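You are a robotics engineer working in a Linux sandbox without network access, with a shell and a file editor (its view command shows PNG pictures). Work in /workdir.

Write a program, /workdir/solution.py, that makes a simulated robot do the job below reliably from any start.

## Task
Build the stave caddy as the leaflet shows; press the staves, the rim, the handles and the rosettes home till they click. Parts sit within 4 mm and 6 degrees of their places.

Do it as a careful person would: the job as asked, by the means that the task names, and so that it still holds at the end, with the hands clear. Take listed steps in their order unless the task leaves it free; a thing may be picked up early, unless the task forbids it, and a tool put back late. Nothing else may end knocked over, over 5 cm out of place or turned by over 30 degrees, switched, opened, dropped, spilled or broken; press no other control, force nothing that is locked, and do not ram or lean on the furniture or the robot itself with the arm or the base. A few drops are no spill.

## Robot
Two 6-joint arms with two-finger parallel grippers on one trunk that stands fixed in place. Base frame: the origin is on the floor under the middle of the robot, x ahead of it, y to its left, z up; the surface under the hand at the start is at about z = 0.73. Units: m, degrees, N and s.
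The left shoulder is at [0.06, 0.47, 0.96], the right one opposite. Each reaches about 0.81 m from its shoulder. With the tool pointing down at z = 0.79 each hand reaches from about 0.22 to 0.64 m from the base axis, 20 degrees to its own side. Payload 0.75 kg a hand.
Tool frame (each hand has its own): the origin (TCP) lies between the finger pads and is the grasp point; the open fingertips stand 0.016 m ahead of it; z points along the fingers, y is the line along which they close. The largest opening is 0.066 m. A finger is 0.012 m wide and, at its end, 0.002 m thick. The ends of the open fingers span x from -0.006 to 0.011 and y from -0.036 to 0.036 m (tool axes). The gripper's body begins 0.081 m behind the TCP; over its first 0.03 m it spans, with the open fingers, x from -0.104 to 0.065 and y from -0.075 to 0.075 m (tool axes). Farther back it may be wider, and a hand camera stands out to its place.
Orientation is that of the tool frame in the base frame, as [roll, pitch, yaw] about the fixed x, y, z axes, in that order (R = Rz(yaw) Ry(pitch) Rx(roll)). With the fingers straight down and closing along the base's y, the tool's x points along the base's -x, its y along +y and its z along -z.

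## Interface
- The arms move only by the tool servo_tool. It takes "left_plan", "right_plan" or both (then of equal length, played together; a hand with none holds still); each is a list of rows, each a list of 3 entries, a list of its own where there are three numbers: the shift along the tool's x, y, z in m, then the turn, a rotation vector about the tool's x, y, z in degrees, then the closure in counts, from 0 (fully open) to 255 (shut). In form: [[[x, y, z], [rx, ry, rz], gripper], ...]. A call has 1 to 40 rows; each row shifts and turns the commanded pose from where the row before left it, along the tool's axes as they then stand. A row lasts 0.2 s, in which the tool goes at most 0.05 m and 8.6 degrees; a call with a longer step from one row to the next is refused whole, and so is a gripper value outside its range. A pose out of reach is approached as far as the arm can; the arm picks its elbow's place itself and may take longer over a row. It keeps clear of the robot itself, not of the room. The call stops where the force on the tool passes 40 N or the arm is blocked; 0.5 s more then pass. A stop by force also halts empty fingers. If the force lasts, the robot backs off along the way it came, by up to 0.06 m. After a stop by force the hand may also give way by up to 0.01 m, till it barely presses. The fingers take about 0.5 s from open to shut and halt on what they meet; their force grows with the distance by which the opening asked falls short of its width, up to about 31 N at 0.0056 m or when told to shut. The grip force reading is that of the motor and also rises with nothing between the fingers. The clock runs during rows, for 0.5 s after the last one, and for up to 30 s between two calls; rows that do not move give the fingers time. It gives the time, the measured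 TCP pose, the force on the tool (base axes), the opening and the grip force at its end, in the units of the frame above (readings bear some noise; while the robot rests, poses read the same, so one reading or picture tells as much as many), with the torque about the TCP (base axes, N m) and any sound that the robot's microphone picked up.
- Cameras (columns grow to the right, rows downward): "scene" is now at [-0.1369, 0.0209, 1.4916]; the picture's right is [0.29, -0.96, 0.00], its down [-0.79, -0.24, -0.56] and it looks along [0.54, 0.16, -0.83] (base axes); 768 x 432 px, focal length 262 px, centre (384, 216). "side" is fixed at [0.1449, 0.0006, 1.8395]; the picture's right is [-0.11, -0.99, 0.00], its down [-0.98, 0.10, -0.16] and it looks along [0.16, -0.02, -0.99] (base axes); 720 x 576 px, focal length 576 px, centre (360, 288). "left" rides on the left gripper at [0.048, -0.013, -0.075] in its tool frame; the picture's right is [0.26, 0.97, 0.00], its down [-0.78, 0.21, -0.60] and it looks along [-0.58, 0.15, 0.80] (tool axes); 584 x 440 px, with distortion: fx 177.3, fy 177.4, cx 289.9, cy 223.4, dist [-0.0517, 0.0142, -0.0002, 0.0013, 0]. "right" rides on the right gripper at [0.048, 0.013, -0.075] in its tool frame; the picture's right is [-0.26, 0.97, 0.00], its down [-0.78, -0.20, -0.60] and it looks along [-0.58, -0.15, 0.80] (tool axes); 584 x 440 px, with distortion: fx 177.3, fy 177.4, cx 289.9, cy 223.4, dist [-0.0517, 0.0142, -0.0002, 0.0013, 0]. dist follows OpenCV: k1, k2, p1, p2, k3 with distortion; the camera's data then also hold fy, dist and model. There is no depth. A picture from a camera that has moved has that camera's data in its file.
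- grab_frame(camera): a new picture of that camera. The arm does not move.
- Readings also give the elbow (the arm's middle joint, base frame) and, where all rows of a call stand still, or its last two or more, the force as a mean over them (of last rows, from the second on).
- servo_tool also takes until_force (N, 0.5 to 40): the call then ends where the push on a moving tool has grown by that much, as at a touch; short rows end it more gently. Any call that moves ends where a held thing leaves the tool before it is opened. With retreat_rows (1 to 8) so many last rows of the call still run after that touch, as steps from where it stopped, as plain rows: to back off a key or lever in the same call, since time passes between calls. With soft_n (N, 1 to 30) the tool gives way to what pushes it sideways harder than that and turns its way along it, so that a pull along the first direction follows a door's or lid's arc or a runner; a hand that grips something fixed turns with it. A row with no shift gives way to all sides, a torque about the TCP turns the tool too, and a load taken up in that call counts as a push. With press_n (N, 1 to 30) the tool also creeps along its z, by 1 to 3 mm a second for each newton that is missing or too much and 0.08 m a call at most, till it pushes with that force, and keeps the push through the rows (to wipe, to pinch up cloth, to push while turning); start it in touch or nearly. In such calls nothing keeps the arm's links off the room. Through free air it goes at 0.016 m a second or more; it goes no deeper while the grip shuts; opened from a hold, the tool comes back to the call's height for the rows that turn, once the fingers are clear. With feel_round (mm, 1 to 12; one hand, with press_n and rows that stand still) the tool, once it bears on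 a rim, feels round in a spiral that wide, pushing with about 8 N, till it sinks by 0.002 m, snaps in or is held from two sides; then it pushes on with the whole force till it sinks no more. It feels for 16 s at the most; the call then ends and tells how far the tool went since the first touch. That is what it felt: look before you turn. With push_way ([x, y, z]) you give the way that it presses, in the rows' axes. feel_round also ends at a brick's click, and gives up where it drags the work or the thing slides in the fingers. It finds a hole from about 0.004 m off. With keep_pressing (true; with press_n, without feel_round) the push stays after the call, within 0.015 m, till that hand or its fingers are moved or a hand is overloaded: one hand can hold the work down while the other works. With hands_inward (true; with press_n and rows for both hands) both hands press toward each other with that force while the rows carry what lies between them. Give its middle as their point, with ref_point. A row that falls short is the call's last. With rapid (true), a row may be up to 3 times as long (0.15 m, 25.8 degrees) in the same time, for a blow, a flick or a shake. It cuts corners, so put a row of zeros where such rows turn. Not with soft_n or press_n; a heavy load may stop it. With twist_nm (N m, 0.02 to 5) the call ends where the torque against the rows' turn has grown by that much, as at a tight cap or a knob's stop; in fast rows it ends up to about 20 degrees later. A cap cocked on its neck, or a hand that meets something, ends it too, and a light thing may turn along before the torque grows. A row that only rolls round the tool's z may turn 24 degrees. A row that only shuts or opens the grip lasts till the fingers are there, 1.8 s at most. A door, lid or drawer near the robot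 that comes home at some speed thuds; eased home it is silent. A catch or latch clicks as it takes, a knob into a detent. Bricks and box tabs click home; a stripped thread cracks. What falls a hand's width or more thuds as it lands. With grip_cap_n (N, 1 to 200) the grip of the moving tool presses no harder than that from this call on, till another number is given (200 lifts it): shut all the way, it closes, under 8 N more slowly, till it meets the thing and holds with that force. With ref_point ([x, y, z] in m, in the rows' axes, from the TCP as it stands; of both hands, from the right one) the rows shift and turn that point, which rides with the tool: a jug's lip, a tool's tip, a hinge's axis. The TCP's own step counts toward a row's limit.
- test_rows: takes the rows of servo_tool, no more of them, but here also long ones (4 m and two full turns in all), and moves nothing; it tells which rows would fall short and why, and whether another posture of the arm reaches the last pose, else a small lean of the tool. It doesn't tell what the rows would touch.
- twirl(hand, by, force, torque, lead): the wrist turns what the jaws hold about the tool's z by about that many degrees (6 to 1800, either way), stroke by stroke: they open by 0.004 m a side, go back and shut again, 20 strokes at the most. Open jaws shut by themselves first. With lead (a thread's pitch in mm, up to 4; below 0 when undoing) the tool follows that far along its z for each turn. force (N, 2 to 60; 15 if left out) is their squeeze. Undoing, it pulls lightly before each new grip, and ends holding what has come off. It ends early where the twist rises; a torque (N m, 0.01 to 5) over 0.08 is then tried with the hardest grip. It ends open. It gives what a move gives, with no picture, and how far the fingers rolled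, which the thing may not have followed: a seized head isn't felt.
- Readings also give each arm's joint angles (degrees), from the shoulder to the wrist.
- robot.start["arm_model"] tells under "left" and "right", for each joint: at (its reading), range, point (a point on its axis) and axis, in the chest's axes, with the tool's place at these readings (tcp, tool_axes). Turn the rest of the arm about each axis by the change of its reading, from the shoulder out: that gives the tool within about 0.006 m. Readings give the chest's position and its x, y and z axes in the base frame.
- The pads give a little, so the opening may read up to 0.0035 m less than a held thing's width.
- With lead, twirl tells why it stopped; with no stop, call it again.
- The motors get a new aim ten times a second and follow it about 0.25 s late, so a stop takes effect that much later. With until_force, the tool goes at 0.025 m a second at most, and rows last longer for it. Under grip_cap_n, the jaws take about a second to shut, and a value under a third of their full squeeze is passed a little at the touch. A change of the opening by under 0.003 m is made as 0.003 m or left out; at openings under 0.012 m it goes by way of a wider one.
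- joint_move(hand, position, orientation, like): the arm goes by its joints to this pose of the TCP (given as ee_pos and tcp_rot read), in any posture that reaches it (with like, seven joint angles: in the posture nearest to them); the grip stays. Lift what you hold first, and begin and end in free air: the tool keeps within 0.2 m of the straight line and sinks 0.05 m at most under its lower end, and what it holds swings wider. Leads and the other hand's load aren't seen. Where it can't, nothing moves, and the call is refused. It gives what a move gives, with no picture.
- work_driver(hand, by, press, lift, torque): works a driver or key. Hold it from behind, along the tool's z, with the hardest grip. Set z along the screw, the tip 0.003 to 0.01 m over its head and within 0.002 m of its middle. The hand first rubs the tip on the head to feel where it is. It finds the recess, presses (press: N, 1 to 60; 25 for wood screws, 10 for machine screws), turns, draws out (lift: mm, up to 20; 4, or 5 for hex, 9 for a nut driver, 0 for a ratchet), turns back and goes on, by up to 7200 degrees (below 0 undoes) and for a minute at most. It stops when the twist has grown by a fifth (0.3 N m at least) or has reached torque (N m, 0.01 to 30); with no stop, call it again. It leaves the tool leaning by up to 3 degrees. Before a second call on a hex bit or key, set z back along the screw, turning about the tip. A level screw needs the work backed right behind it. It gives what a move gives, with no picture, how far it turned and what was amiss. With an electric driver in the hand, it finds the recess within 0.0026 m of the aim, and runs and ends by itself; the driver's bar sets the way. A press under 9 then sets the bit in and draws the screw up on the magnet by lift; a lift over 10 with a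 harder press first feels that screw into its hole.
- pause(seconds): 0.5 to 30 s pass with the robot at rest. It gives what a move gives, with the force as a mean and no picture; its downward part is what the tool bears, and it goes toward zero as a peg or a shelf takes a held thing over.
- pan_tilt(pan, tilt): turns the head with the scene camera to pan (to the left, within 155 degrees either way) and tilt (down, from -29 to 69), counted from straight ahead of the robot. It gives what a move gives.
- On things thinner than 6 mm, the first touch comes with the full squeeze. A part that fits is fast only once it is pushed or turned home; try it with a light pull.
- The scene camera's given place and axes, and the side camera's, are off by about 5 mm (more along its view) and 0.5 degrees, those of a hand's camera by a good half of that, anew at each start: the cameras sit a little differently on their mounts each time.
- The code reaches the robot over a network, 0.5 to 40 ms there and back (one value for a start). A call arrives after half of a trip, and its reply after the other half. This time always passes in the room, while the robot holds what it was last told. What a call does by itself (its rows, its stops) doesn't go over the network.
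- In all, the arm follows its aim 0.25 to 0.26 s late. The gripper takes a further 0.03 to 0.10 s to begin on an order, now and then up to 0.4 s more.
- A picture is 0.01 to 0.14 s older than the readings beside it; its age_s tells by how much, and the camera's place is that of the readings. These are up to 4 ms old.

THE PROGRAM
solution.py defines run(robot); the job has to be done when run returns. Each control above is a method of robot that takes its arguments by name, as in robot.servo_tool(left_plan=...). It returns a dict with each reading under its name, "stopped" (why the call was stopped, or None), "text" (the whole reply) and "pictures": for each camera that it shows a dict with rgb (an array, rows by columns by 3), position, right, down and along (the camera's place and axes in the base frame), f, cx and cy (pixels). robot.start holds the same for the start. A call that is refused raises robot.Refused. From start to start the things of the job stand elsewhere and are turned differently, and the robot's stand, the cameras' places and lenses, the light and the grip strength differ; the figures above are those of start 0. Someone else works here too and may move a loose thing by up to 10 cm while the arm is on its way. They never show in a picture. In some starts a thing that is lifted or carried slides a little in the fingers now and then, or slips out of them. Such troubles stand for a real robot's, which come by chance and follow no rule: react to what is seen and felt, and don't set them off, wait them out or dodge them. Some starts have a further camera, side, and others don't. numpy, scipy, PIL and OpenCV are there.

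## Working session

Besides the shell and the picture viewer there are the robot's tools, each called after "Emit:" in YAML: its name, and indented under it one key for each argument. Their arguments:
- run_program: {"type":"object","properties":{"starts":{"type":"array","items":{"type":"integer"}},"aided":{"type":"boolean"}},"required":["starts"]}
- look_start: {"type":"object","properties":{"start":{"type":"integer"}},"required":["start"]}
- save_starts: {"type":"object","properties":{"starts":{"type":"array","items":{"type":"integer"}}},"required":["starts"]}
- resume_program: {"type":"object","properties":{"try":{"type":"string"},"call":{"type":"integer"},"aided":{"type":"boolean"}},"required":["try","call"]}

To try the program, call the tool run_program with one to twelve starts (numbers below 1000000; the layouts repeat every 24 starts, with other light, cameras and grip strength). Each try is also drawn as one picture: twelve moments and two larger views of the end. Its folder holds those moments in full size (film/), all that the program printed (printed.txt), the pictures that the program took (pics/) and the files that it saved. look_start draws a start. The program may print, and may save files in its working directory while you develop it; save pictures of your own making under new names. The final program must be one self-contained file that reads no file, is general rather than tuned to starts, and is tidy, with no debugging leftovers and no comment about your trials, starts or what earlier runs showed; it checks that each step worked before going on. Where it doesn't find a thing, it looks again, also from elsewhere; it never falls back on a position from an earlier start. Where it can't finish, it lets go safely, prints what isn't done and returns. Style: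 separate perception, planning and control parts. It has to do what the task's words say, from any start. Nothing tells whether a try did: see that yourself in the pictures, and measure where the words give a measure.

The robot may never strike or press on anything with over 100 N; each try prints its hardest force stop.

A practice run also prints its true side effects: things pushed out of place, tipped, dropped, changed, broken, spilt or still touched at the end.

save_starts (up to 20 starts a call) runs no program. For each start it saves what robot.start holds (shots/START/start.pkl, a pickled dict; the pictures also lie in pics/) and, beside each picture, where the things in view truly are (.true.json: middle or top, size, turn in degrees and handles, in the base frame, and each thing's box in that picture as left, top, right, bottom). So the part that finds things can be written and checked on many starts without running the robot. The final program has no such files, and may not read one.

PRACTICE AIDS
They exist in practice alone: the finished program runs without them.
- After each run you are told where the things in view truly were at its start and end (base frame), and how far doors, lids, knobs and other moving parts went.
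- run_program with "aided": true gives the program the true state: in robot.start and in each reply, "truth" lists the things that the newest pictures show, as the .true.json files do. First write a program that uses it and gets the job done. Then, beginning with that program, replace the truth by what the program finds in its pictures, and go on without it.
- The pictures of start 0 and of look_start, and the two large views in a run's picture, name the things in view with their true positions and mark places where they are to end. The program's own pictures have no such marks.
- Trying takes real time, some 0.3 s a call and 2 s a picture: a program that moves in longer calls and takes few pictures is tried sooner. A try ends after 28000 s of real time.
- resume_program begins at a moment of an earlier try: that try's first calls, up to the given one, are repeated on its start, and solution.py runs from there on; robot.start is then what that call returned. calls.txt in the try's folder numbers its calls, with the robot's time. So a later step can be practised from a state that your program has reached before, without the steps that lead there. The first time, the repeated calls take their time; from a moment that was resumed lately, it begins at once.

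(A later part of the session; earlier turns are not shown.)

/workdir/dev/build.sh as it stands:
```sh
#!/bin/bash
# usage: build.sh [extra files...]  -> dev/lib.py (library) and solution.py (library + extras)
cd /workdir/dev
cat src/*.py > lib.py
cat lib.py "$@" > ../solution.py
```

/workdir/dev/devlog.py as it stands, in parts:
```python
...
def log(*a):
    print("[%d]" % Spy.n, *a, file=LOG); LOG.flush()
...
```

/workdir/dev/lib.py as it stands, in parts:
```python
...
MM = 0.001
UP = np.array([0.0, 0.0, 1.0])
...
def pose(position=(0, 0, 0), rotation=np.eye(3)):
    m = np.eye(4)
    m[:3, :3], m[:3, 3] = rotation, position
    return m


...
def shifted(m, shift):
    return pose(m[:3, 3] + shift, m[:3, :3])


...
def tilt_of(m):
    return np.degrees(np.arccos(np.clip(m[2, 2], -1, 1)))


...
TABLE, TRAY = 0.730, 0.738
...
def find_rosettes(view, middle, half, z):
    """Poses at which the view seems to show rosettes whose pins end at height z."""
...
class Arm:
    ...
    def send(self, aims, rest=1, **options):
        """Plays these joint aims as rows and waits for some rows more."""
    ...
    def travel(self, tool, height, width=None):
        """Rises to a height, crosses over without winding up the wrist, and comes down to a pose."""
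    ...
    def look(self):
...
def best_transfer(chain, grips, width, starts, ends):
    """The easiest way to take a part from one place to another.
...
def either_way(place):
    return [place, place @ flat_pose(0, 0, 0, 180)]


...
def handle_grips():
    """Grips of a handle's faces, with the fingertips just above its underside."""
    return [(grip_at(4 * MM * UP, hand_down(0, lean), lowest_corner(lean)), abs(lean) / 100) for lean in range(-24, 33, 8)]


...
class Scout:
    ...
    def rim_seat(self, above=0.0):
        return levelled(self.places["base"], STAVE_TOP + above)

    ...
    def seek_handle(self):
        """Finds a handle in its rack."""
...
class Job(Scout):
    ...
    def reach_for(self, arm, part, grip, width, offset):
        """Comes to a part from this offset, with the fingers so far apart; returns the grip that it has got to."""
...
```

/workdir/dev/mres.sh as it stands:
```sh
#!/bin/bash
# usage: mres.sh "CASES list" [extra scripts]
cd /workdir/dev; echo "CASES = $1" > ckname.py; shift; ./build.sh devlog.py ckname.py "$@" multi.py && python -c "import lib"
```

```bash
cd /workdir/dev; cat src/70_job.py src/60_plan.py
```

```text
# ======================================================================================
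# The job: what is known of the table, and finding things on it
# ======================================================================================

# Distance, turn, lean and side lean of the views in which an arm learns its offsets.
LEARNING_VIEWS = [(0.22, 0, 0, 0), (0.21, -45, 10, 0), (0.21, 0, 10, -22), (0.21, 45, 10, 0), (0.21, 0, 10, 22),
                  (0.24, 0, 35, 0), (0.28, 20, 0, 0)]
ALL_ROUND = [(0, 0, 0), (-20, 8, -24), (20, 8, 24), (0, 30, 0)]
PLATE_HEIGHTS = {"base": BASE_TOP, "rim": TRAY + RIM_THICKNESS}
MIDDLE_SPOTS = [(x, y) for y in (0.0, 0.12, -0.12) for x in (0.44, 0.32, 0.55)]
LEFT_SPOTS = [(0.43, 0.28), (0.33, 0.22), (0.53, 0.2), (0.56, 0.38), (0.33, 0.4), (0.25, 0.28), (0.45, 0.48), (0.62, 0.28)]
RIGHT_SPOTS = [(0.33, -0.22), (0.25, -0.25), (0.43, -0.25), (0.33, -0.4), (0.45, -0.42), (0.23, -0.42), (0.33, -0.1),
               (0.55, -0.3), (0.55, -0.48), (0.33, -0.58)]


class Scout:
    """Looks for the parts with the hands' cameras and remembers where they are."""

    def __init__(self, robot):
        self.left, self.right = Arm(robot, "left"), Arm(robot, "right")
        self.records, self.outlines, self.table_views = [], {}, []
        self.places, self.rosettes, self.mistaken = {}, [], []
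        self.looks, self.layers, self.rimmed, self.handles = 0, 0, False, []
        self.floor, self.on_rim, self.caught, self.offered = SAFE_HEIGHT, [], None, False
        self.standing = np.zeros(len(STAVE_HOLES), bool)
        self.racked = np.ones(len(RACK_PLACES), bool)

    def home(self, arm):
        return pose((0.33, -0.36 * arm.chain.side, 1.0), hand_down(20 * arm.chain.side))

    def park(self, arm):
        if gap(arm.target, self.home(arm))[0] > 0.02:
            arm.travel(self.home(arm), 0.94)

    def look_at(self, arm, target, *how):
        """Pictures the target; None if the arm cannot get such a view."""
        floor = self.crossing(arm)
        tool = viewpoint(arm.chain, np.asarray(target, float), *how, floor=floor)
        if tool is None:
            return None
        arm.travel(tool, floor)
        return arm.past_load(arm.look())

    def crossing(self, arm):
        """The height at which a hand, with what it holds, clears all that is on the table."""
        return max(self.floor, self.floor - FINGERTIP - 5 * MM + arm.overhang())

    def sweep(self, arm, spots):
        """Overviews of these spots of the table, one after the other."""
        for (x, y), turn in zip(spots, itertools.cycle((0, -30, 25))):
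            view = self.look_at(arm, (x, y, TRAY), 0.3, turn)
            if view is not None:
                yield view, (x, y)

    def near(self, arm, place, spots):
        """Views of a place: two close ones, then overviews about it and of other spots."""
        for _ in range(2):
            self.looks += 1
            turn = (0, 30, -30)[self.looks % 3]
            view = self.look_at(arm, place - (0, 0.12 * arm.chain.side * arm.holds, 0), 0.22, turn)
            if view is not None:
                yield view, place[:2]
        around = [place[:2] + shift for shift in ((0, 0), (0.08, 0), (0, 0.1), (0, -0.1))]
        yield from self.sweep(arm, around + spots)

    def learn(self, arm, name, spots, views):
        """Finds a plate and pictures it from several sides, for the arm's calibration."""
        z, taken = PLATE_HEIGHTS[name], []
        for view, _ in self.sweep(arm, spots):
            taken.append(view)
            sighting = sight_plates(view, z).get(name)
            if sighting:
                break
        else:
            raise Trouble("the %s is not to be seen" % name)
        self.records.append((arm.chain, name, z, sighting))
        for how in views:
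            view = self.look_at(arm, sighting.plate[:3, 3], *how)
            if view is not None:
                taken.append(view)
                found = sight_plates(view, z).get(name)
                if found:
                    sighting = found
                    self.records.append((arm.chain, name, z, found))
        if arm.chain not in self.outlines:
            arm.chain.mount_error, self.outlines[arm.chain] = sight_fingers(arm.chain, taken)
        plates = calibrate(self.records, self.outlines)
        for (_, kind, height, _), plate in zip(self.records, plates):
            self.places[kind] = levelled(plate, height)
        self.table_views += [(arm.chain, view) for view in taken]
        for chain, view in self.table_views:
            view.camera = chain.true_pose(view.joints) @ chain.mount()

    def get_ready(self):
        """Calibrates both arms on the base and the rim, and finds the stave rack."""
        for arm in (self.left, self.right):
            arm.jump(self.home(arm))
        self.learn(self.left, "base", MIDDLE_SPOTS, LEARNING_VIEWS)
        self.park(self.left)
        self.learn(self.right, "base", [self.places["base"][:2, 3]] + MIDDLE_SPOTS, LEARNING_VIEWS)
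        self.learn(self.right, "rim", RIGHT_SPOTS, LEARNING_VIEWS[:4])
        self.seek_rack()
        for _, view in self.table_views[-4:]:
            self.note_rosettes(view)

    def seek_rack(self):
        """Finds the stave rack, starting behind the rim."""
        for spot in [self.places["rim"][:2, 3] + (0.2, -0.07), (0.5, -0.3), (0.6, -0.3), (0.5, -0.4), (0.5, -0.2)]:
            views = [self.look_at(self.right, (*spot, 0.78), 0.24, turn, 15) for turn in (-25, 25)]
            views = [view for view in views if view is not None]
            if views:
                rack, scores = find_rack(views, spot)
                note("rack", rack[:2, 3], scores)
                if np.median(scores) > 0.15:
                    self.places["rack"] = rack
                    self.note_rosettes(views[0])
                    return
        raise Trouble("the staves are not to be seen")

    def note_rosettes(self, view, middle=None):
        """Notes the rosettes that a view shows about a point or the right tray, and returns them."""
        view = view.behind([apply(self.places["base"], CADDY_BODY)] * self.rimmed)
        seen = find_rosettes(view, apply(self.places["rack"], TRAY_MIDDLE) if middle is None else middle, 0.26, TRAY)
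        self.rosettes = seen + [old for old in self.rosettes if all(gap(old, new)[0] > 0.02 for new in seen)]
        return seen

    def layer_height(self, more=0):
        return BASE_TOP + (self.layers + more) * BAND_HEIGHT

    def rim_seat(self, above=0.0):
        return levelled(self.places["base"], STAVE_TOP + above)

    def caddy_guesses(self, view):
        """Poses at which the view may show the base, beginning with the known one."""
        known = self.places["base"]
        yield known
        if self.rimmed:
            yield from rim_guesses(view, known[:2, 3], 0.22, STAVE_TOP)
        yield from find_pads(view, known[:2, 3], 0.2, BASE_TOP)
        if self.layers:
            yield from band_guesses(view, known[:2, 3], 0.25, self.layer_height(-1))
        sighting = sight_plates(view, BASE_TOP, least=7).get("base")
        if sighting:
            yield sighting.plate

    def spot_caddy(self, view):
        """Notes the base's pose if the view shows it; returns whether it does."""
        known, fits = self.places["base"], []
        for guess in self.caddy_guesses(view):
            guess = turned_like(levelled(guess, BASE_TOP), known)
            if self.rimmed:
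                rim = levelled(guess, STAVE_TOP)
                hidden = view.behind([apply(rim, body) for body in self.on_rim])
                fits.append((*fit_rim(hidden, rim, (5, 5, 1.5, 0.3, 0.3, 3)), None))
            else:
                fits.append(fit_caddy(view, guess, self.standing, self.layers))
            if fits[-1][1] > 0.72:
                break
        place, backing, each = max(fits, key=lambda fit: fit[1])
        note("caddy", (place - known)[:3, 3] / MM, wrap(yaw_of(place) - yaw_of(known)), [f[1] for f in fits], each)
        if backing > 0.53:
            self.places["base"], self.marks = levelled(place, BASE_TOP), each
        return backing > 0.53

    def seek_caddy(self, arm):
        """Finds the base where it was, or else near by; returns the view that shows it."""
        middle = self.places["base"][:3, 3] + 0.06 * self.rimmed * UP
        for view, _ in self.near(arm, middle, MIDDLE_SPOTS):
            if self.spot_caddy(view):
                return view
        raise Trouble("the base is not to be seen")

    def seek_pad(self):
        """Finds the pad in two views that agree, and notes the rosettes that they show."""
        arm = self.right
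        start = self.places["pad"] if "pad" in self.places else self.places["rack"] @ flat_pose(-0.2, -0.09, 0, 0)
        for view, spot in self.near(arm, start[:3, 3], RIGHT_SPOTS + MIDDLE_SPOTS):
            for pad in find_pads(view, spot, 0.25, TRAY, ANY_LEVEL):
                second = self.look_at(arm, pad[:3, 3], 0.19, -25)
                for again in find_pads(second, pad[:2, 3], 0.1, pad[2, 3], ANY_LEVEL) if second else []:
                    if np.linalg.norm((again - pad)[:2, 3]) < 0.012:
                        self.places["pad"] = fit_pad([view, second], again, ANY_LEVEL)[0]
                        self.note_rosettes(view)
                        return self.places["pad"]
        raise Trouble("the pad is not to be seen")

    def past_staves(self, view):
        """The view without what the standing staves hide."""
        return view.behind([apply(self.places["base"], STAVE_CORE + hole - HOLE_DEPTH * UP) for hole in STAVE_HOLES[self.standing]])

    def past_upright(self, view):
        """The view without what the standing and the racked staves hide."""
        return self.past_staves(view).behind([apply(self.places["rack"], STAVE_CORE + foot) for foot in RACK_PLACES[self.racked]])

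    def all_round(self, arm, target, distance):
        """Views of a target from several sides, for finding a fallen stave."""
        arm.closure = 0
        views = (self.look_at(arm, target, distance, *how) for how in ALL_ROUND)
        return [self.past_upright(view) for view in views if view is not None]

    def seek_stave(self):
        """Finds a fallen stave, along the way from the rack to the base and then all about.

        What looks like one is looked at closely; if nothing is clear, the likeliest is taken.
        """
        base, rack, checked = self.places["base"][:2, 3], self.places["rack"][:2, 3], []
        spots = [self.places["stave"][:2, 3]] if "stave" in self.places else []
        spots += [base, (base + rack) / 2, base + (0, 0.12), base + (0.15, 0), rack, rack - (0.2, 0.05), rack + (0.12, 0)]
        for spot in spots:
            views = self.all_round(self.right, (*spot, TRAY), 0.26)
            fits = [fit_lying_stave(views[k:] + views[:k], guess) for k in range(len(views))
                    for guess in lying_guesses(views[k], spot, 0.18)]
            for stave, likeness in sorted(fits, key=lambda fit: -fit[1]):
                others = self.mistaken + [fit[0] for fit in checked]
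                if likeness > 0.17 and all(np.linalg.norm((stave - other)[:2, 3]) > 0.015 for other in others):
                    close = self.all_round(self.right, stave[:3, 3], 0.17)
                    checked.append(fit_lying_stave(close + views * (len(close) < 3), stave, range(-8, 9, 4)))
                    note("lying?", stave[:3, 3] / MM, likeness, checked[-1][0][:3, 3] / MM, yaw_of(checked[-1][0]), tilt_of(checked[-1][0]), checked[-1][1], len(close))
                    if checked[-1][1] > 0.27:
                        return checked[-1][0]
        stave, likeness = max(checked, key=lambda fit: fit[1], default=(None, 0))
        if likeness < 0.2:
            self.mistaken, self.racked[self.slot] = [], True
            raise Trouble("the stave that has left the rack is not to be seen")
        return stave

    def sight_laid_pad(self, arm):
        """The pose of the pad on or near the base; None if it is not there."""
        arm.closure = 0
        view, base = self.past_staves(self.seek_caddy(arm)), self.places["base"]
        fits = [fit_pad([view], guess, (5, 5, 5)) for guess in [base] + pad_guesses(view, base[:2, 3], 0.15, BASE_TOP)]
        pad, backing = max(fits, key=lambda fit: fit[1])
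        note("pad on base", apply(inverse(base), pad[:3, 3]) / MM, wrap(yaw_of(pad) - yaw_of(base), 180), [f[1] for f in fits])
        return turned_like(pad, base) if backing > 0.45 else None

    def seek_band(self, colour):
        """Finds a band in two views that agree, and notes the other bands that they show."""
        arm = self.left
        start = self.places[colour][:3, 3] if colour in self.places else np.array([*LEFT_SPOTS[0], TRAY])
        for view, spot in self.near(arm, start, LEFT_SPOTS + MIDDLE_SPOTS):
            band = self.note_bands(view, spot).get(colour)
            second = None if band is None else self.look_at(arm, band[:3, 3], 0.22, -25)
            again = second and self.note_bands(second, band[:2, 3]).get(colour)
            if again is not None and gap(turned_like(again, band), band)[0] < 0.012:
                self.places[colour] = fit_band([view, second], again)[0]
                return self.places[colour]
        raise Trouble("the %s band is not to be seen" % colour)

    def note_bands(self, view, middle):
        """Notes the loose bands that a view shows, and returns them by colour."""
        found = {colour: place for colour, place in find_bands(view, middle, 0.28, TRAY).items()
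                 if gap(place, self.places["base"])[0] > 0.08}
        self.places.update(found)
        return found

    def seek_rim(self):
        for view, _ in self.near(self.right, self.places["rim"][:3, 3], RIGHT_SPOTS + MIDDLE_SPOTS):
            sighting = sight_plates(view, PLATE_HEIGHTS["rim"]).get("rim")
            if sighting:
                self.places["rim"] = levelled(sighting.plate, sighting.plate[2, 3])
                return self.places["rim"]
        raise Trouble("the rim is not to be seen")

    def seek_handle(self):
        """Finds a handle in its rack."""
        slots = [self.places["rack"] @ slot for slot in HANDLE_SLOTS]
        for view, _ in self.near(self.right, (self.places["rack"] @ HANDLE_RACK)[:3, 3], []):
            self.note_rosettes(view)
            for slot in slots:
                note("handle?", handle_shows(view, slot))
                if handle_shows(view, slot) > 0.5:
                    return slot
        raise Trouble("no handle is to be seen")

    def seek_rosette(self):
        """Finds a loose rosette in two views that agree."""
        arm = self.right
        start = self.rosettes[0][:3, 3] if self.rosettes else apply(self.places["rack"], TRAY_MIDDLE)
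        for view, spot in self.near(arm, start, RIGHT_SPOTS + MIDDLE_SPOTS):
            for rosette in self.note_rosettes(view, spot):
                second = self.look_at(arm, rosette[:3, 3], 0.2, -30, 15)
< truncated lines 284-316 >
...8, -0.02, 0.04)])

    def caddy_blocks(self):
        """The caddy with its rim, and its handles."""
        rim = self.rim_seat()
        return [Block(rim, (0.072, 0.056), STAVE_TOP - 0.008)] + [Block(rim @ seat, (0.04, 0.005), STAVE_TOP + HANDLE_TOP)
                                                                  for seat in self.handles]

    def stave_blocks(self):
        return [post(hole, STAVE_RADIUS, STAVE_TOP) for hole in apply(self.places["base"], STAVE_HOLES[self.standing])]


# ======================================================================================
# Planning
# ======================================================================================

SAFE_HEIGHT, TOP_HEIGHT = 0.875, 0.91
FINGERTIP = 16.6 * MM
# Cross-sections of a finger: z, the span of x, and the span of y from its inner face (mm).
FINGER_SECTIONS = np.array([(16.6, -6, 6, 0, 2), (5, -7, 10, 0, 7), (-10, -12, 14, 2, 14), (-26, -18, 18, 4, 22),
                            (-45, -25, 27, 6, 30), (-65, -30, 27, 6, 42)])
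# The gripper's rail, its camera and what stands out behind: spans of x, y and z (mm).
BODY_BOXES = [((-30, 30), (-75, 75), (-111, -81)), ((0, 68), (-36, 36), (-120, -72)),
              ((-104, 0), (-36, 36), (-120, -81)), ((-45, 45), (-45, 45), (-220, -120))]


@functools.lru_cache(None)
def hand_points(width):
    """Points on the surface of a hand with this opening, in the tool frame."""
    points = []
    for z in np.r_[np.linspace(16.6, -14, 9), -20, -26, -35, -45, -55, -65]:
        x0, x1, y0, y1 = (np.interp(-z, -FINGER_SECTIONS[:, 0], column) for column in FINGER_SECTIONS.T[1:])
        ring = [(x0, y0), (x0, (y0 + y1) / 2), (0.5 * x0, y1), (0, y1), (0.5 * x1, y1), (x1, (y0 + y1) / 2), (x1, y0), (0, y0)]
        points += [(x, side * (y + width / MM / 2), z) for x, y in ring for side in (-1, 1)]
    for box in BODY_BOXES:
        points += itertools.product(*(np.linspace(low, high, int((high - low) / 16) + 2) for low, high in box))
    return np.array(points) * MM


class Block:
    """Something to keep clear of: an upright prism with rounded corners, hollow if it has a wall."""

    def __init__(self, place, half, top, radius=0.0, wall=None):
        self.inward, self.half, self.top, self.radius, self.wall = inverse(place), half, top, radius, wall

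    def distance(self, points):
        local = apply(self.inward, points)
        aside = box_distance(local[..., 0], local[..., 1], *self.half, self.radius)
        if self.wall:
            aside = np.abs(aside + self.wall / 2) - self.wall / 2
        above = points[..., 2] - self.top
        return np.hypot(np.maximum(aside, 0), np.maximum(above, 0)) + np.minimum(np.maximum(aside, above), 0)


def post(point, radius, top):
    return Block(pose(point), (radius, radius), top, radius)


def surroundings(place):
    """Things as high as a band, which may lie anywhere at some distance from a place."""
    return Block(levelled(place, 0), (1, 1), TRAY + BAND_HEIGHT, 1, 0.9)


PLATFORM = Block(pose(), (PLATFORM_EDGE, 0.7), 0.845)


def clearance(tool, width, blocks):
    points = apply(tool, hand_points(width))
    return min(block.distance(points).min() for block in [PLATFORM, *blocks])


def ease(chain, tool, width, blocks=(), lift=0.0):
    """How well a pose suits the arm, also when lifted: up to 1 with reach and room to spare, below 0 without."""
    reach = min(chain.margin(tool), chain.margin(shifted(tool, lift * UP)), 10) / 10
    if reach < -1:
        return reach - 10
    room = min(clearance(tool, width, blocks) / (6 * MM), 1)
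    return 0.8 * min(reach, room) + 0.1 * (reach + room)


def best_transfer(chain, grips, width, starts, ends):
    """The easiest way to take a part from one place to another.

    grips are tool poses in the part's frame, each with a price. starts and ends each hold the part's
    poses that are as good as one another, the blocks there and the lift needed.
    Returns the ease, the grip and the part's poses at the start and at the end.
    """
    plans = []
    for grip, price in grips:
        chosen = [max(((ease(chain, place @ grip, width, blocks, lift) - 0.05 * twist(chain, place @ grip), place)
                       for place in places), key=lambda choice: choice[0]) for places, blocks, lift in (starts, ends)]
        eases = [choice[0] for choice in chosen]
        plans.append((0.8 * min(eases) + 0.1 * sum(eases) - price, grip, chosen[0][1], chosen[1][1]))
    return max(plans, key=lambda plan: plan[0])


def twist(chain, tool):
    """How far the wrist is rolled, in quarter turns."""
    return np.abs(chain.solve(tool)[[3, 5]]).sum() / 90


def either_way(place):
    return [place, place @ flat_pose(0, 0, 0, 180)]


def any_way(place):
    return [place @ flat_pose(0, 0, 0, yaw) for yaw in range(0, 360, 10)]


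def grip_at(place, rotation, point):
    """The tool pose with this rotation that has a point of the tool at a place."""
    return pose(place - rotation @ point, rotation)


def lowest_corner(lean):
    """The fingertips' lowest point in a hand that leans."""
    return np.array([6 * MM * np.clip(lean / 3, -1, 1), 0, FINGERTIP])


def viewpoint(chain, target, distance, turn=0.0, lean=0.0, side=0.0, floor=SAFE_HEIGHT):
    """A tool pose from which the camera has the target in its clear view; None if there is none."""
    out = bearing(target - chain.shoulder)
    for back, extra in itertools.product((0, 0.03, 0.06, 0.1), sorted(range(-32, 60, 4), key=lambda e: abs(e - 1))):
        rotation = from_rotvec(side * heading(out)) @ hand_down(out + turn, lean + extra, out)
        eye = target - (distance + back) * rotation @ unit([-0.1, 0, 1])
        tool = pose(eye - rotation @ chain.mount()[:3, 3], rotation)
        if tool[2, 3] > floor and eye[0] > 0.2 and chain.margin(tool) > 3:
            return tool
    return None


def work_spot(points, room, base):
    """Where both arms reach the base best, a spot farther out for turning it on the way, and a clearing behind."""
    labels, _ = ndimage.label(room > 0.04)
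    own = labels == labels.ravel()[np.linalg.norm((points - base[:3, 3])[..., :2], axis=-1).argmin()]

    def nearest(ideal, wanted):
        cost = np.linalg.norm(points[..., :2] - ideal, axis=-1) + 3 * np.maximum(wanted - room, 0) + ~own
        return flat_pose(*points.reshape(-1, 3)[cost.argmin(), :2], BASE_TOP, -10)

    spot = nearest((0.31, -0.02), 0.072)
    return spot, nearest(spot[:2, 3] + (0.09, 0), 0.088), levelled(nearest(spot[:2, 3] + (0.17, 0), 0.06), TABLE)[:3, 3]


def plan_haul(chain, start, end):
    """Merit, grip and opening for hauling the base by two fingertips set into two of its holes."""
    plans = []
    for (a, b), lean in itertools.product(itertools.permutations(STAVE_HOLES, 2), (41, 36, 31)):
        width = round(np.linalg.norm(b - a) - 2 * MM, 4)
        if 0.03 < width < 0.06:
            grip = grip_at((a + b) / 2, hand_down(bearing(b - a) - 90, lean), lowest_corner(lean))
            tools = [blend(start, end, share) @ grip for share in (0, 0.5, 1)]
            worst = min(ease(chain, tool, width, lift=0.03) for tool in tools)
            price = (41 - lean) / 40 + 0.3 * (width < 0.05) + 0.1 * max(twist(chain, tool) for tool in tools)
            plans.append((min(worst, 0.6) - price, grip, width))
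    return max(plans, key=lambda plan: plan[0])


def pad_grips(shifts=(0, -12, 12, -24, 24), leans=range(-30, 31, 6)):
    """Grips across the pad's width, with the fingertips just above its underside."""
    return [(grip_at(np.array([x, 0, 3]) * MM, hand_down(0, lean), lowest_corner(lean)), abs(lean) / 150 + abs(x) / 100)
            for x in shifts for lean in leans]


def roomier_place(chain, pad, blocks):
    """A pose near by to which the pad can be slid, and at which it can be gripped."""
    def merit(change):
        end = moved(pad, change)
        swept = np.vstack([apply(blend(pad, end, share), PAD_CORE[0]) for share in (0.5, 1)])
        room = min(block.distance(swept).min() for block in blocks)
        easy = max(ease(chain, place @ grip, OPEN, blocks, 0.06) for place in either_way(end) for grip, _ in pad_grips([0], (-18, 0, 18)))
        return min(easy, 0.9) + min(room / 0.01 - 1, 0) - np.hypot(*change[:2]) / 200 - abs(change[2]) / 150

    return moved(pad, max(itertools.product((0, 25, 50, 75), range(-60, 61, 30), range(-60, 61, 30)), key=merit))


def plan_slide(chain, start, end, blocks):
    """Grip, opening and lean for sliding the pad from one pose to another with both fingertips on its top."""
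    def merit(plan):
        grip, width, _ = plan
        return 20 * width + sum(min(ease(chain, place @ grip, width, blocks, 0.03), 0.7) - 0.15 * twist(chain, place @ grip)
                                for place in (start, end))

    return max(((grip_at(PAD_THICKNESS * UP, hand_down(yaw, lean), lowest_corner(lean)), width, lean)
                for yaw in range(0, 360, 15) for lean in range(-40, 21, 10) for width in (0.02, 0.032, 0.044)), key=merit)


def band_grips(shifts):
    """Grips of a band's long wall that come between two staves and have its nearer end under the camera."""
    return [(grip_at(np.array([x + shift, 48, -1]) * MM, hand_down(yaw, lean), lowest_corner(lean) * [0.5, 0, 1]), abs(lean) / 100)
            for x, yaw in ((-18, 0), (18, 180)) for shift in shifts for lean in range(-32, 41, 8)]


def plan_hooking(chain, band, blocks, ends):
    """best_transfer for a band, with reach left for rolling the hand about the gripped wall.

    A tilted band is taken by its higher long wall, and rather towards its lower end.
    """
    def plan(place):
        grips = [(grip, price - min(chain.margin(place @ about_wall(12) @ grip), 0) / 10 + 80 * place[2, 0] * grip[0, 3])
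                 for grip, price in band_grips((0, -4, 4) if tilt_of(band) > 4 else [0])]
        return best_transfer(chain, grips, 0.022, ([place], blocks, 0.1), ends)

    return max((plan(place) for place in either_way(band) if place[2, 1] > -0.15), key=lambda found: found[0])


def rim_grips():
    """Grips across a bar of the rim, rather a long one, with the fingertips just above its underside."""
    return [(grip_at(np.array([x, y, -9]) * MM, hand_down(yaw + back, lean), lowest_corner(lean)), abs(lean) / 100 + price)
            for x, y, yaw, price in ((0, 40.5, 0, 0), (56, 0, 90, 0.5)) for back in (0, 180) for lean in range(-32, 41, 8)]


def handle_grips():
    """Grips of a handle's faces, with the fingertips just above its underside."""
    return [(grip_at(4 * MM * UP, hand_down(0, lean), lowest_corner(lean)), abs(lean) / 100) for lean in range(-24, 33, 8)]


def rosette_grips():
    """Grips across a rosette's petals."""
    return [(grip_at((ROSETTE_PIN + 3 * MM) * UP, hand_down(0, lean), lowest_corner(lean) * [0.5, 0, 1]), abs(lean) / 100)
            for lean in range(-24, 33, 8)]


def tipped_grips():
    """Grips from above across the petals of a rosette that has tipped over."""
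    return [(grip_at(16 * MM * UP, spin(1, -ROSETTE_TIPPED) @ hand_down(yaw, lean), (0, 0, FINGERTIP - 6 * MM)), abs(lean) / 100)
            for yaw in (0, 180) for lean in range(-16, 33, 8)]


def level_ways(place):
    """The turns of a round part about its axis at which the fingers close on it horizontally."""
    return [way for way in any_way(place) if abs(way[2, 1]) < 0.1]


def handy_places(chain, part, spots, grips, width, blocks):
    """The best few of the poses at which a part can be laid down on these spots, for taking it by one of these grips."""
    places = [pose(spot, spin(2, yaw) @ part[:3, :3]) for spot in spots for yaw in range(0, 360, 45)]
    return sorted(places, key=lambda place: -max(ease(chain, way @ grip, width, blocks, 0.06) - price
                                                 for way in level_ways(place) for grip, price in grips))[:8]


def stave_grip(chain, stations):
    """Tool poses, with one lean, for holding a stave by its top; stations hold top, opening, blocks and lift."""
    plans = []
    for lean in range(10, 46, 5):
        chosen = []
        for top, width, blocks, lift in stations:
            tools = [(pose(top - 5 * MM * UP, hand_down(bearing(top - chain.shoulder) + turn, lean)), abs(turn) / 150)
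                     for turn in range(-36, 37, 9)]
            chosen.append(max(((ease(chain, tool, width, blocks, lift) - price, tool) for tool, price in tools),
                              key=lambda choice: choice[0]))
        plans.append((min(choice[0] for choice in chosen) - abs(lean - 15) / 100, [choice[1] for choice in chosen]))
    return max(plans, key=lambda plan: plan[0])


def lying_grip(along, lean, yaw=0):
    """A grip across a lying stave, before the fingertips have gone down beside it."""
    return grip_at(np.array([along, 0, 0.5]) * MM, hand_down(yaw, lean), lowest_corner(lean))


def end_grips():
    """Grips of a lying stave's top from beyond it, by which the hand can stand it up."""
    return [(lying_grip(along, lean), (lean + 39) / 80 + (38 - along) / 60) for along in (38, 32) for lean in (-39, -35, -31)]


def cross_grips():
    """Grips anywhere along a lying stave, rather near its middle."""
    return [(lying_grip(along, lean, yaw), abs(lean) / 150 + abs(along) / 300)
            for along in range(-39, 40, 13) for lean in range(-30, 31, 15) for yaw in (0, 180)]


def stave_beds(chain, spots, blocks):
    """The best few of the poses at which a stave can be laid down on these spots, for taking it by its top."""
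    def merit(place):
        room = min(block.distance(apply(place, STAVE_AXIS)).min() for block in blocks)
        return min(room / 0.02, 1) + 0.5 * max(ease(chain, way @ end_grips()[1][0], 0.02, blocks, 0.1) for way in either_way(place))

    return sorted((flat_pose(*spot + STAVE_RADIUS * UP, yaw) for spot in spots for yaw in range(0, 180, 20)), key=merit)[-3:]


def easiest(chain, tools, width, blocks=(), lift=0.06):
    """Of some tool poses, the one that suits the arm best."""
    return max(tools, key=lambda tool: ease(chain, tool, width, blocks, lift) - 0.15 * twist(chain, tool))


def holding_pose(chain, top, load, blocks):
    """The tool pose for holding a stave upright with its top at a place."""
    tools = [flat_pose(*top - STAVE_LENGTH * UP, yaw) @ inverse(load) for yaw in range(0, 360, 9)]
    return easiest(chain, tools, 0.02, blocks, 0.11)


def tapping_pose(chain, point, blocks):
    """The tool pose for pressing on a point with the shut fingertips, and the point of the tool that presses."""
    out = bearing(point - chain.shoulder)
    plans = []
    for turn, lean in itertools.product(range(-60, 61, 15), range(0, 41, 8)):
        tip = lowest_corner(lean) * [0.6, 0, 1]
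        tool = grip_at(point, hand_down(out + turn, lean), tip)
        easy = ease(chain, shifted(tool, 6 * MM * UP), 0.0, blocks, 0.03)
        plans.append((easy - 0.15 * twist(chain, tool) - lean / 150, tool, tip))
    return max(plans, key=lambda plan: plan[0])[1:]
```

```bash
cd /workdir/dev; sed -n 280,325p src/70_job.py; cat src/42_staves.py src/48_caddy.py src/49_fallen.py; cat multi.py x7.py x9.py
```

```text
        start = self.rosettes[0][:3, 3] if self.rosettes else apply(self.places["rack"], TRAY_MIDDLE)
        for view, spot in self.near(arm, start, RIGHT_SPOTS + MIDDLE_SPOTS):
            for rosette in self.note_rosettes(view, spot):
                second = self.look_at(arm, rosette[:3, 3], 0.2, -30, 15)
                for again in find_rosettes(second, rosette[:2, 3], 0.04, TRAY) if second else []:
                    place, likeness = max((fit_rosette([view, second], shifted(again, lower * UP), 6) for lower in (0, TABLE - TRAY)),
                                          key=lambda fit: fit[1])
                    note("rosette", place[:3, 3] / MM, tilt_of(place), yaw_of(place), likeness)
                    if likeness > 0.36 and place[2, 3] < TRAY + 0.025:
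                        self.rosettes = [other for other in self.rosettes if gap(other, place)[0] > 0.025]
                        return place
        raise Trouble("no rosette is to be seen")

    def band_blocks(self):
        """The bands that wait for their turn."""
        return [Block(self.places[colour], np.add(BAND_HALF, BAND_WALL / 2), TRAY + BAND_HEIGHT, BAND_CORNER, BAND_WALL)
                for colour in BANDS[self.layers + 1:] if colour in self.places]

    def tray_blocks(self, without=None):
        """What stands on the right tray, but for the stave in one slot."""
        rack = self.places["rack"]
        blocks = [Block(rack, (0.035, 0.112), TRAY + RACK_HEIGHT), Block(rack @ ROSETTE_RACK, (0.012, 0.045), TRAY + 0.014),
                  Block(rack @ HANDLE_RACK, (0.047, 0.039), TRAY + 0.013)]
        blocks += [Block(rack @ slot, (0.046, 0.007), TRAY + 0.055) for slot in HANDLE_SLOTS if len(self.handles) < 2]
        blocks += [post(apply(rack, RACK_PLACES[slot]), STAVE_RADIUS, TRAY + STAVE_LENGTH)
                   for slot in np.flatnonzero(self.racked) if slot != without]
        return blocks + [post(rosette[:3, 3], ROSETTE_RADIUS, rosette[2, 3] + HEART_TOP) for rosette in self.rosettes]

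    def low_blocks(self):
        """All that is known to stand about while the staves are set."""
        base, rim = self.places["base"], self.places["rim"]
        return self.tray_blocks() + self.stave_blocks() + [Block(rim, BASE_HALF, rim[2, 3]), Block(base, BASE_HALF, BASE_TOP),
                                                           Block(base, PAD_HALF, BASE_TOP + PAD_THICKNESS)]

    def spare_spots(self):
        """Spots of the right tray that are free once the pad and the rim have left it."""
        return apply(self.places["rack"], [(-0.21, y, 0) for y in (-0.08, -0.02, 0.04)])

    def caddy_blocks(self):
        """The caddy with its rim, and its handles."""
        rim = self.rim_seat()
        return [Block(rim, (0.072, 0.056), STAVE_TOP - 0.008)] + [Block(rim @ seat, (0.04, 0.005), STAVE_TOP + HANDLE_TOP)
                                                                  for seat in self.handles]

    def stave_blocks(self):
        return [post(hole, STAVE_RADIUS, STAVE_TOP) for hole in apply(self.places["base"], STAVE_HOLES[self.standing])]


# ======================================================================================
# Perception: the parts
# ======================================================================================

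RACKED = (TRAY + RACK_HEIGHT + 4 * MM, TRAY + STAVE_LENGTH - STAVE_TAPER)


def find_rack(views, middle):
    """The pose of the stave rack, by its two rows of staves, and how clearly each stave shows."""
    chart = Chart(middle, 0.24, 0.0, 1.6 * MM)
    layer = np.concatenate([standing_score(views, rows, *RACKED) for rows in np.array_split(chart.points, 6)])
    layer = cv2.dilate(layer.astype(np.float32), np.ones((3, 3)))

    def paint(x, y):
        return (np.hypot(x[..., None] - RACK_PLACES[:, 0], y[..., None] - RACK_PLACES[:, 1]) < 1.6 * MM).any(-1)

    def score(trials):
        return standing_score(views, laid_out(trials, RACK_PLACES), *RACKED).mean(1)

    guesses = chart.matches(layer, paint, 0.11, np.arange(-45, 45.1, 1.5), 4, 0.006)
    best = max((climb(score, guess[:3], (MM, MM, 0.6), 4) for guess in guesses), key=lambda fit: fit[1])[0]
    rack = flat_pose(*best[:2], TRAY, best[2])
    return rack, standing_score(views, apply(rack, RACK_PLACES), *RACKED)


def stave_outline(eye, feet, tops, bare, with_foot=False):
    """Points and tangents of staves as seen from the eye: the sides, from the share bare of their
    length up, then the top face and, if wanted, the near half of the foot."""
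    feet, tops = np.asarray(feet)[..., None, :], np.asarray(tops)[..., None, :]
    axis = unit(tops - feet)
    side = unit(np.cross(axis, tops - eye))
    front = np.cross(axis, side)
    centres = feet + np.linspace(bare, 0.95, 6)[:, None] * (tops - feet)
    points = [centres + STAVE_RADIUS * side, centres - STAVE_RADIUS * side]
    tangents = [np.broadcast_to(axis, centres.shape)] * 2
    arcs = [(tops, STAVE_END_RADIUS, np.arange(0, 360, 36))]
    if with_foot:
        arcs.append((feet + STAVE_TAPER * axis, STAVE_RADIUS, np.linspace(-50, 50, 8)))
    for centre, radius, angles in arcs:
        cos, sin = np.cos(np.radians(angles))[:, None], np.sin(np.radians(angles))[:, None]
        points.append(centre + radius * (cos * front + sin * side))
        tangents.append(cos * side - sin * front)
    return np.concatenate(points, -2), np.concatenate(tangents, -2)


def fit_stave(views, ends, grid, spread, bare, with_foot=False):
    """The foot and the top of a stave whose ends(parameters) are nearly known, and the fit's support."""
    def outline(parameters, eye):
        return stave_outline(eye, *ends(parameters), bare, with_foot)

    trials = np.array(list(itertools.product(*grid)), float)
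    scores = np.mean([edge_strength(view, *outline(trials, view.eye))[0].mean(1) for view in views], 0)
    scores -= 0.01 * (soften(trials / spread, 1) ** 2).sum(1)
    parameters, marks = fit_outline(views, outline, spread, trials[scores.argmax()], reaches=(2.0, 1.5))
    return *ends(parameters), support(marks)


def sight_loose_stave(views, foot):
    """Foot, top and support of a stave that stands in the hole with this foot, and may lean."""
    def ends(shift):
        lean = shift @ np.eye(3)[:2] * MM
        return foot + 0 * lean, foot + STAVE_LENGTH * unit(lean + STAVE_LENGTH * UP)

    return fit_stave(views, ends, [np.arange(-14, 14.1, 0.75)] * 2, (8, 8), 0.2)


def sight_held_stave(views, tool, stave):
    """The pose of the stave in the fingers, which may have swung in them or slid, and its support."""
    foot, top = apply(stave, [(0, 0, 0), STAVE_LENGTH * UP])
    across = tool[:3, 1]
    along = unit(np.cross(across, UP))

    def ends(p):
        upper = top + p[..., 2:] @ np.array([along, across]) * MM
        lower = foot + p[..., :2] @ np.array([along, across]) * MM
        return upper + STAVE_LENGTH * unit(lower - upper), upper

    views = [view.riding_with(views[-1]) for view in views]
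    grid = [np.arange(-26, 26.1, 1), np.arange(-4, 4.1, 1), np.arange(-9, 9.1, 1), [0]]
    foot, top, backing = fit_stave(views, ends, grid, (6, 1.5, 2, 0.5), 0.06, with_foot=True)
    return pose(foot, turn_onto(stave[:3, 2], top - foot) @ stave[:3, :3]), backing


def fit_board(view, place, holes, radius, depth, standing, bare):
    """The pose of a drilled board's top, from a guess, by its free holes and by the staves in the others,
    of which the share bare is hidden from below.

    Returns the pose, the fit's support, and the support for each hole or its stave.
    """
    def outline(change, eye):
        mouths = apply(moved(place, change), holes)
        staves = stave_outline(eye, mouths - depth * UP, mouths + (STAVE_LENGTH - depth) * UP, bare)
        rings = circles(mouths, radius, 22)
        return [np.where(standing[:, None, None], stave, ring.reshape(stave.shape)).reshape(-1, 3)
                for stave, ring in zip(staves, rings)]

    points, tangents = outline(np.zeros(3), view.eye)
    trials = np.array(list(itertools.product(np.arange(-9, 9.1, 1.5), np.arange(-9, 9.1, 1.5), (-2, 0, 2), [0])))
    placed = laid_out(trials[:, :3] * [MM, MM, 1] + [*place[:2, 3], 0], points - place[:3, 3] * [1, 1, 0])
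    starts = [np.zeros(4), trials[edge_strength(view, placed, tangents)[0].mean(1).argmax()]]
    spread = (10, 10, 10, 2 if standing.all() else 0.01)
    change, marks = max((fit_outline([view], outline, spread, start) for start in starts), key=lambda fit: support(fit[1]))
    return moved(place, change), support(marks), np.array([support(each) for each in marks.reshape(len(holes), -1)])


def fit_caddy(view, place, standing, layers):
    """fit_board for the base, with these staves standing and so many bands about them."""
    bare = max(0.3, (HOLE_DEPTH + layers * BAND_HEIGHT + 2 * MM) / STAVE_LENGTH)
    if not standing.all():
        view = view.behind([apply(place, PAD_BODY)])
    return fit_board(view, place, STAVE_HOLES, HOLE_RADIUS, HOLE_DEPTH, standing, bare)


def fit_rack(view, place, racked):
    """fit_board for the stave rack, whose pose is that of its underside."""
    top, backing, each = fit_board(view, shifted(place, RACK_HEIGHT * UP), RACK_PLACES, RACK_HOLE_RADIUS, RACK_HEIGHT, racked, 0.3)
    return shifted(top, -RACK_HEIGHT * UP), backing, each


def woodiness(view):
    """How much each pixel has the colour of a stave, from 0 to 1."""
    if "wood" not in view.cache:
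        red, green, blue = np.moveaxis(np.log(view.rgb + 15), -1, 0)
        view.cache["wood"] = np.clip((red - blue - 0.25) / 0.2, 0, 1) * np.clip((2 * green - red - blue) / 0.08 + 0.8, 0, 1)
    return view.cache["wood"]


def lying_pose(middle, axis):
    across = unit(np.cross(UP, axis))
    return pose(middle, np.column_stack([axis, across, np.cross(axis, across)]))


def lying_guesses(view, middle, half, count=5):
    """Poses at which the view may show a lying stave: two edges with wood between them, which do not run on."""
    chart, maps = Chart(middle, half, TRAY + 0.012, 1.5 * MM), []
    wood, yaws = chart.of(view, woodiness(view)), np.arange(0, 180, 4)

    def mean_along(layer, yaw, aside, near=0.0, far=0.042):
        line = chart.stencil(lambda x, y: (near <= abs(x)) * (abs(x) < far) * np.clip(1 - abs(y - aside) / chart.cell, 0, 1), 0.07, yaw)
        return cv2.filter2D(layer, -1, line / line.sum(), borderType=cv2.BORDER_CONSTANT)

    for yaw in yaws:
        edges = edge_strength(view, chart.points, heading(yaw))[0].astype(np.float32)
        sides, beyond = (np.array([mean_along(edges, yaw, side * STAVE_RADIUS, *span) for side in (-1, 1)]) for span in ((), (0.054, 0.068)))
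        maps.append((0.7 * sides.min(0) + 0.3 * sides.mean(0) - 0.3 * np.maximum(beyond.min(0), 0)) * mean_along(wood, yaw, 0))
    best, which, found = np.max(maps, 0), np.argmax(maps, 0), []
    while len(found) < count and best.max() > 0.12:
        cell = np.unravel_index(best.argmax(), best.shape)
        found.append(flat_pose(*chart.points[cell], yaws[which[cell]]))
        best[(np.abs(apply(inverse(found[-1]), chart.points)) < (0.05, 0.008, 1)).all(-1)] = 0
    return found


def stave_signs(view, middles, axes):
    """Signs, each from 0 to 1, that staves have these middles and axes, and the share of each stave that is in view."""
    middles, axes = middles[:, None], axes[:, None]
    centres = middles + np.r_[-53, -42:43:7, 53][:, None] * MM * axes
    sight, clear = middles - view.eye, view.shows(centres)
    side = unit(np.cross(axes, sight))
    core, left, right = (np.log(view.read(view.project(centres + aside * MM * side)) + 15) for aside in (0, -3.3, 3.3))
    steps, pairs = np.linalg.norm(np.diff(core, axis=1), axis=-1), clear[:, 1:] & clear[:, :-1]

    def mean(values, shown=clear[:, 1:-1]):
        return (values * shown).sum(-1) / np.maximum(shown.sum(-1), 1)

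    sides = mean(*cord_edges(view, centres[:, 1:-1], axes, STAVE_RADIUS))
    out = np.array([[-1], [-1], [1], [1]]) * axes
    tips = middles + STAVE_LENGTH / 2 * out + 1.3 * MM * np.array([[-1], [1], [-1], [1]]) * side
    tips -= 2.5 * MM * np.cross(side, axes) * np.sign((out * sight).sum(-1, keepdims=True))
    outline = 0.6 * sides.min(0) + 0.2 * sides.mean(0) + 0.2 * mean(*edge_strength(view, tips, side))
    wood = mean(view.read(view.project(centres[:, 1:-1]), woodiness(view)))
    rounded = mean(np.clip((core - (left + right) / 2).mean(-1)[:, 1:-1] / 0.12 + 0.3, 0, 1))
    even = mean(1 / (1 + (steps[:, 1:-1] / 0.15) ** 2), pairs[:, 1:-1])
    ending = np.where(pairs[:, [0, -1]], np.minimum(steps[:, [0, -1]] / 0.3, 1), 0.5).min(1)
    return outline, wood, rounded, even, ending, clear[:, 1:-1].mean(1)


def stave_likeness(views, middles, axes):
    """How much the views show staves with these middles and axes; about 0.4 for a real one."""
    signs = np.array([stave_signs(view, middles, axes) for view in views])
    shares = signs[:, -1:]
    outline, *others = (signs[:, :-1] * shares).sum(0) / np.maximum(shares.sum(0), 0.6 * len(views))
    return outline * np.prod(0.3 + 0.7 * np.array(others), 0)


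def fit_lying_stave(views, guess, rises=range(-16, 41, 4), slides=range(-20, 21, 4)):
    """The pose of a lying or leaning stave, and its likeness, from a guess that suits the first view.

    Each end may be higher by one of the rises, and the whole may be farther along by one of the slides (mm).
    """
    ends = apply(guess, np.outer((-1, 1), (0.045, 0, 0)))
    rays = (ends - views[0].eye) / (ends - views[0].eye)[:, 2:]
    trials = np.array(list(itertools.product(rises, rises, slides))) * MM
    tips = ends + trials[:, :2, None] * rays
    axes = unit(tips[:, 1] - tips[:, 0])
    middles = tips.mean(1) + trials[:, 2:] * axes
    best = stave_likeness(views, middles, axes).argmax()
    start = lying_pose(middles[best], axes[best])

    def staves(changes):
        return apply(start, changes[:, :3] * MM), unit(np.insert(changes[:, 3:], 0, 48, axis=1)) @ start[:3, :3].T

    change, likeness = climb(lambda changes: stave_likeness(views, *staves(changes)), np.zeros(5), (2.5, 1.5, 1.5, 1.5, 1.5), 4)
    return lying_pose(*np.squeeze(staves(change[None]))), likeness

def pick_case(robot):
    best = None
    for run_, n, what in CASES:
        path = '/workdir/runs/%s/ck_%d.pkl' % (run_, n)
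        job = restore(robot, path)
        r = max((job.left.reply, job.right.reply), key=lambda r: r["time_s"])
        d = sum(np.linalg.norm(np.subtract(r[k], robot.start[k])) for k in ("left_ee_pos", "right_ee_pos")) * 1000 + abs(r["time_s"] - robot.start["time_s"]) / 20
        if best is None or d < best[0]: best = (d, path, what)
    log("case", *best)
    return restore(robot, best[1]), best[2]
@guarded
def run(robot):
    job, what = pick_case(robot)
    exec(what, globals(), dict(job=job, robot=robot))

DROP = [None]
_rows_to = Arm.rows_to
def rows_to(self, aim, eased):
    rows = _rows_to(self, aim, eased)
    if DROP[0] is not None and self.closure == 255:
        for row in rows:
            DROP[0] -= 1
            if DROP[0] < 0: row[2] = 190
        if DROP[0] < 0:
            log("DROPPING at", self.command[:3, 3]); DROP[0] = None; self.closure = 190
    return rows
Arm.rows_to = rows_to
def lying(): return [(t["centre"], t["yaw"], t["tilt"]) for t in things("stave") if t["centre"][2] < 0.78 or t["tilt"] > 5]
_seek = Job.seek_stave
def seek_stave(self):
    checkpoint(self, "seek")
    try: return _seek(self)
    finally:
        b = things("base"); log("TRUTH lying", lying(), "offset", b and self.places["base"][:2, 3] - b[0]["centre"][:2])
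Job.seek_stave = seek_stave
def lost(job):
    job.__dict__.setdefault("clearing", np.array([*job.places["base"][:2, 3] + (0.17, 0), TABLE]))
    job.slot = np.flatnonzero(~job.racked)[-1]; job.hole = job.free_holes()[-1]
    job.persist(job.right, job.take_stave, job.put_stave, job.stave_sits); job.mind_pad(job.right)
def inject(job, seed, slots):
    rng = np.random.default_rng(seed); done = set(); _put = Job.put_stave; _push = Job.push_home
    def put_stave(self, arm):
        if self.slot in slots and self.slot not in done:
            done.add(self.slot); DROP[0] = int(rng.integers(2, 26))
        try: _put(self, arm)
        finally: DROP[0] = None
    Job.put_stave = put_stave
def watch(job, spots):
    _s = Arm.send
    def send(self, aims, *a, **k):
        _s(self, aims, *a, **k)
        v = self.look()
        log("watch", self.tool[:3, 3] / MM, "w", round(self.width / MM, 1), "F", self.force, [[int(tilt_of(f)) for f in find_rosettes(v, p, 0.04, TRAY)] for p in spots])
    Arm.send = send
    job.take_handle(job.right)
    Arm.send = _s
    for p in spots:
        v = job.look_at(job.right, (*p, TRAY), 0.22)
        log("after", [(f[:3, 3] / MM, int(tilt_of(f))) for f in find_rosettes(v, p, 0.05, TRAY)])
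def second(job): job.seat = sorted(HANDLE_SEATS, key=lambda seat: -(job.rim_seat() @ seat)[0, 3])[len(job.handles)]
```

```bash
cd /workdir/dev; cat ckname.py; cat > x10.py <<'EOF'
def jolt(job, spots, trials):
    arm = job.right
    def see(tag):
        v = arm.look()
        log(tag, "w", round(arm.width / MM, 1), "grip", arm.reply["right_finger_force"], "t", arm.reply["time_s"], "F", arm.force, [[(f[:2, 3] / MM, int(tilt_of(f))) for f in find_rosettes(v, p, 0.04, TRAY)] for p in spots])
    handle = job.seek_handle()
    easy, grip, handle, _ = best_transfer(arm.chain, handle_grips(), 0.03, (either_way(handle), [], 0.06), (either_way(job.rim_seat() @ job.seat), [], 0.06))
    arm.travel(shifted(handle @ grip, 0.055 * UP), job.floor, 0.03)
    for offset, cap in trials:
        job.reach_for(arm, handle @ pose((0, offset * MM, 0)), grip, 0.03, 0.01 * UP)
        see("before %s %s" % (offset, cap))
        arm.closure = 255
        if cap:
            arm.send([], rest=2, grip_cap_n=cap); see("capped")
            arm.send([], rest=2, grip_cap_n=200)
        else: arm.send([], rest=4)
        see("shut")
        arm.grip(0.03)
EOF
grep -n "rosette" ../runs/076_start107/log.txt | head -5; head -c 600 ../runs/076_start107/log.txt
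```

```text
CASES = [('075_start107',706,'second(job); watch(job, np.array([(0.394,-0.290),(0.369,-0.407)]))')]
[706] case 0.6483978400209663 /workdir/runs/075_start107/ck_706.pkl second(job); watch(job, np.array([(0.394,-0.290),(0.369,-0.407)]))
[708] watch [ 370.65 -193.97  911.46] w 65.9 F [3.  2.  0.4] [[0], []]
[709] handle? 0.083
[709] handle? 0.833
[709] handle grip 0.98 0.0
[711] watch [ 350.32 -239.09  824.94] w 30.0 F [-0.2 -0.3  2. ] [[], [0]]
[713] watch [ 348.86 -238.97  814.08] w 30.0 F [ 0.3 -0.1  2.9] [[], [0]]
[715] watch [ 350.16 -239.19  768.12] w 30.0 F [0.7 0.3 2. ] [[], []]
[715] reached [-0.9   0.13  1.26]
[717] watch [ 350.26 -239.1   767.93] w 6.6 F [0.5 0.4 1.8] [[], [0]]
[717]
```

```bash
cd /workdir/dev; ./mres.sh "[('075_start107',706,'second(job); jolt(job, np.array([(0.394,-0.290),(0.369,-0.407)]), [(0,3),(3,3),(-3,3),(3,3),(-3,3),(0,0),(3,0),(-3,0),(3,0)])')]" x9.py x10.py
```

```text
(no output)
```

Emit:
resume_program:
  try: "075_start107"
  call: 706

```text
start 107: the program ran to its end; ended at 1340 s after 77 calls; force stops 0; side effects: none; picture: runs/077_start107/film.png
truly, at the start (base frame, m): drilled caddy base middle [0.36, -0.018, 0.739], turned -160.0 degrees; lining pad middle [0.211, -0.399, 0.745], turned -164.0 degrees; plaited band middle [0.422, 0.179, 0.747], turned -4.0 degrees; plaited band middle [0.227, 0.376, 0.747], turned -169.0 degrees; plaited band middle [0.498, 0.382, 0.747], turned 5.0 degrees; plaited band middle [0.273, 0.213, 0.747], turned -76.0 degrees; wooden stave middle [0.425, -0.196, 0.786], turned -91.0 degrees; wooden stave middle [0.424, -0.246, 0.786], turned -91.0 degrees; wooden stave middle [0.423, -0.296, 0.786], turned -91.0 degrees; wooden stave middle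 [0.423, -0.346, 0.786], turned -91.0 degrees; wooden stave middle [0.422, -0.396, 0.786], turned -91.0 degrees; wooden stave middle [0.47, -0.197, 0.786], turned -91.0 degrees; wooden stave middle [0.469, -0.247, 0.786], turned -91.0 degrees; wooden stave middle [0.468, -0.297, 0.786], turned -91.0 degrees; wooden stave middle [0.468, -0.347, 0.786], turned -91.0 degrees; wooden stave middle [0.467, -0.397, 0.786], turned -91.0 degrees
truly, at the end (base frame, m): drilled caddy base middle [0.305, -0.025, 0.739], turned 170.0 degrees; lining pad middle [0.306, -0.025, 0.755], turned 171.0 degrees; plaited band middle [0.305, -0.025, 0.757], turned -10.0 degrees; plaited band middle [0.305, -0.026, 0.775], turned -11.0 degrees; plaited band middle [0.305, -0.026, 0.793], turned -10.0 degrees; plaited band middle [0.305, -0.026, 0.811], turned -10.0 degrees; wooden stave middle [0.347, 0.006, 0.784], turned -80.0 degrees; wooden stave middle [0.361, -0.017, 0.784], turned -41.0 degrees; wooden stave middle [0.312, 0.012, 0.784], turned -53.0 degrees; wooden stave middle [0.276, 0.018, 0.784], turned -45.0 degrees; wooden stave middle [0.355, -0.053, 0.784], turned -49.0 degrees; wooden stave middle [0.334, -0.069, 0.784], turned -66.0 degrees; wooden stave middle [0.298, -0.063, 0.784], turned -45.0 degrees; wooden stave middle [0.263, -0.057, 0.784], turned -10.0 degrees; drilled caddy rim middle [0.305, -0.025, 0.826], turned 170.0 degrees; pegged handle middle [0.358, -0.035, 0.849], turned -9.0 degrees
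```

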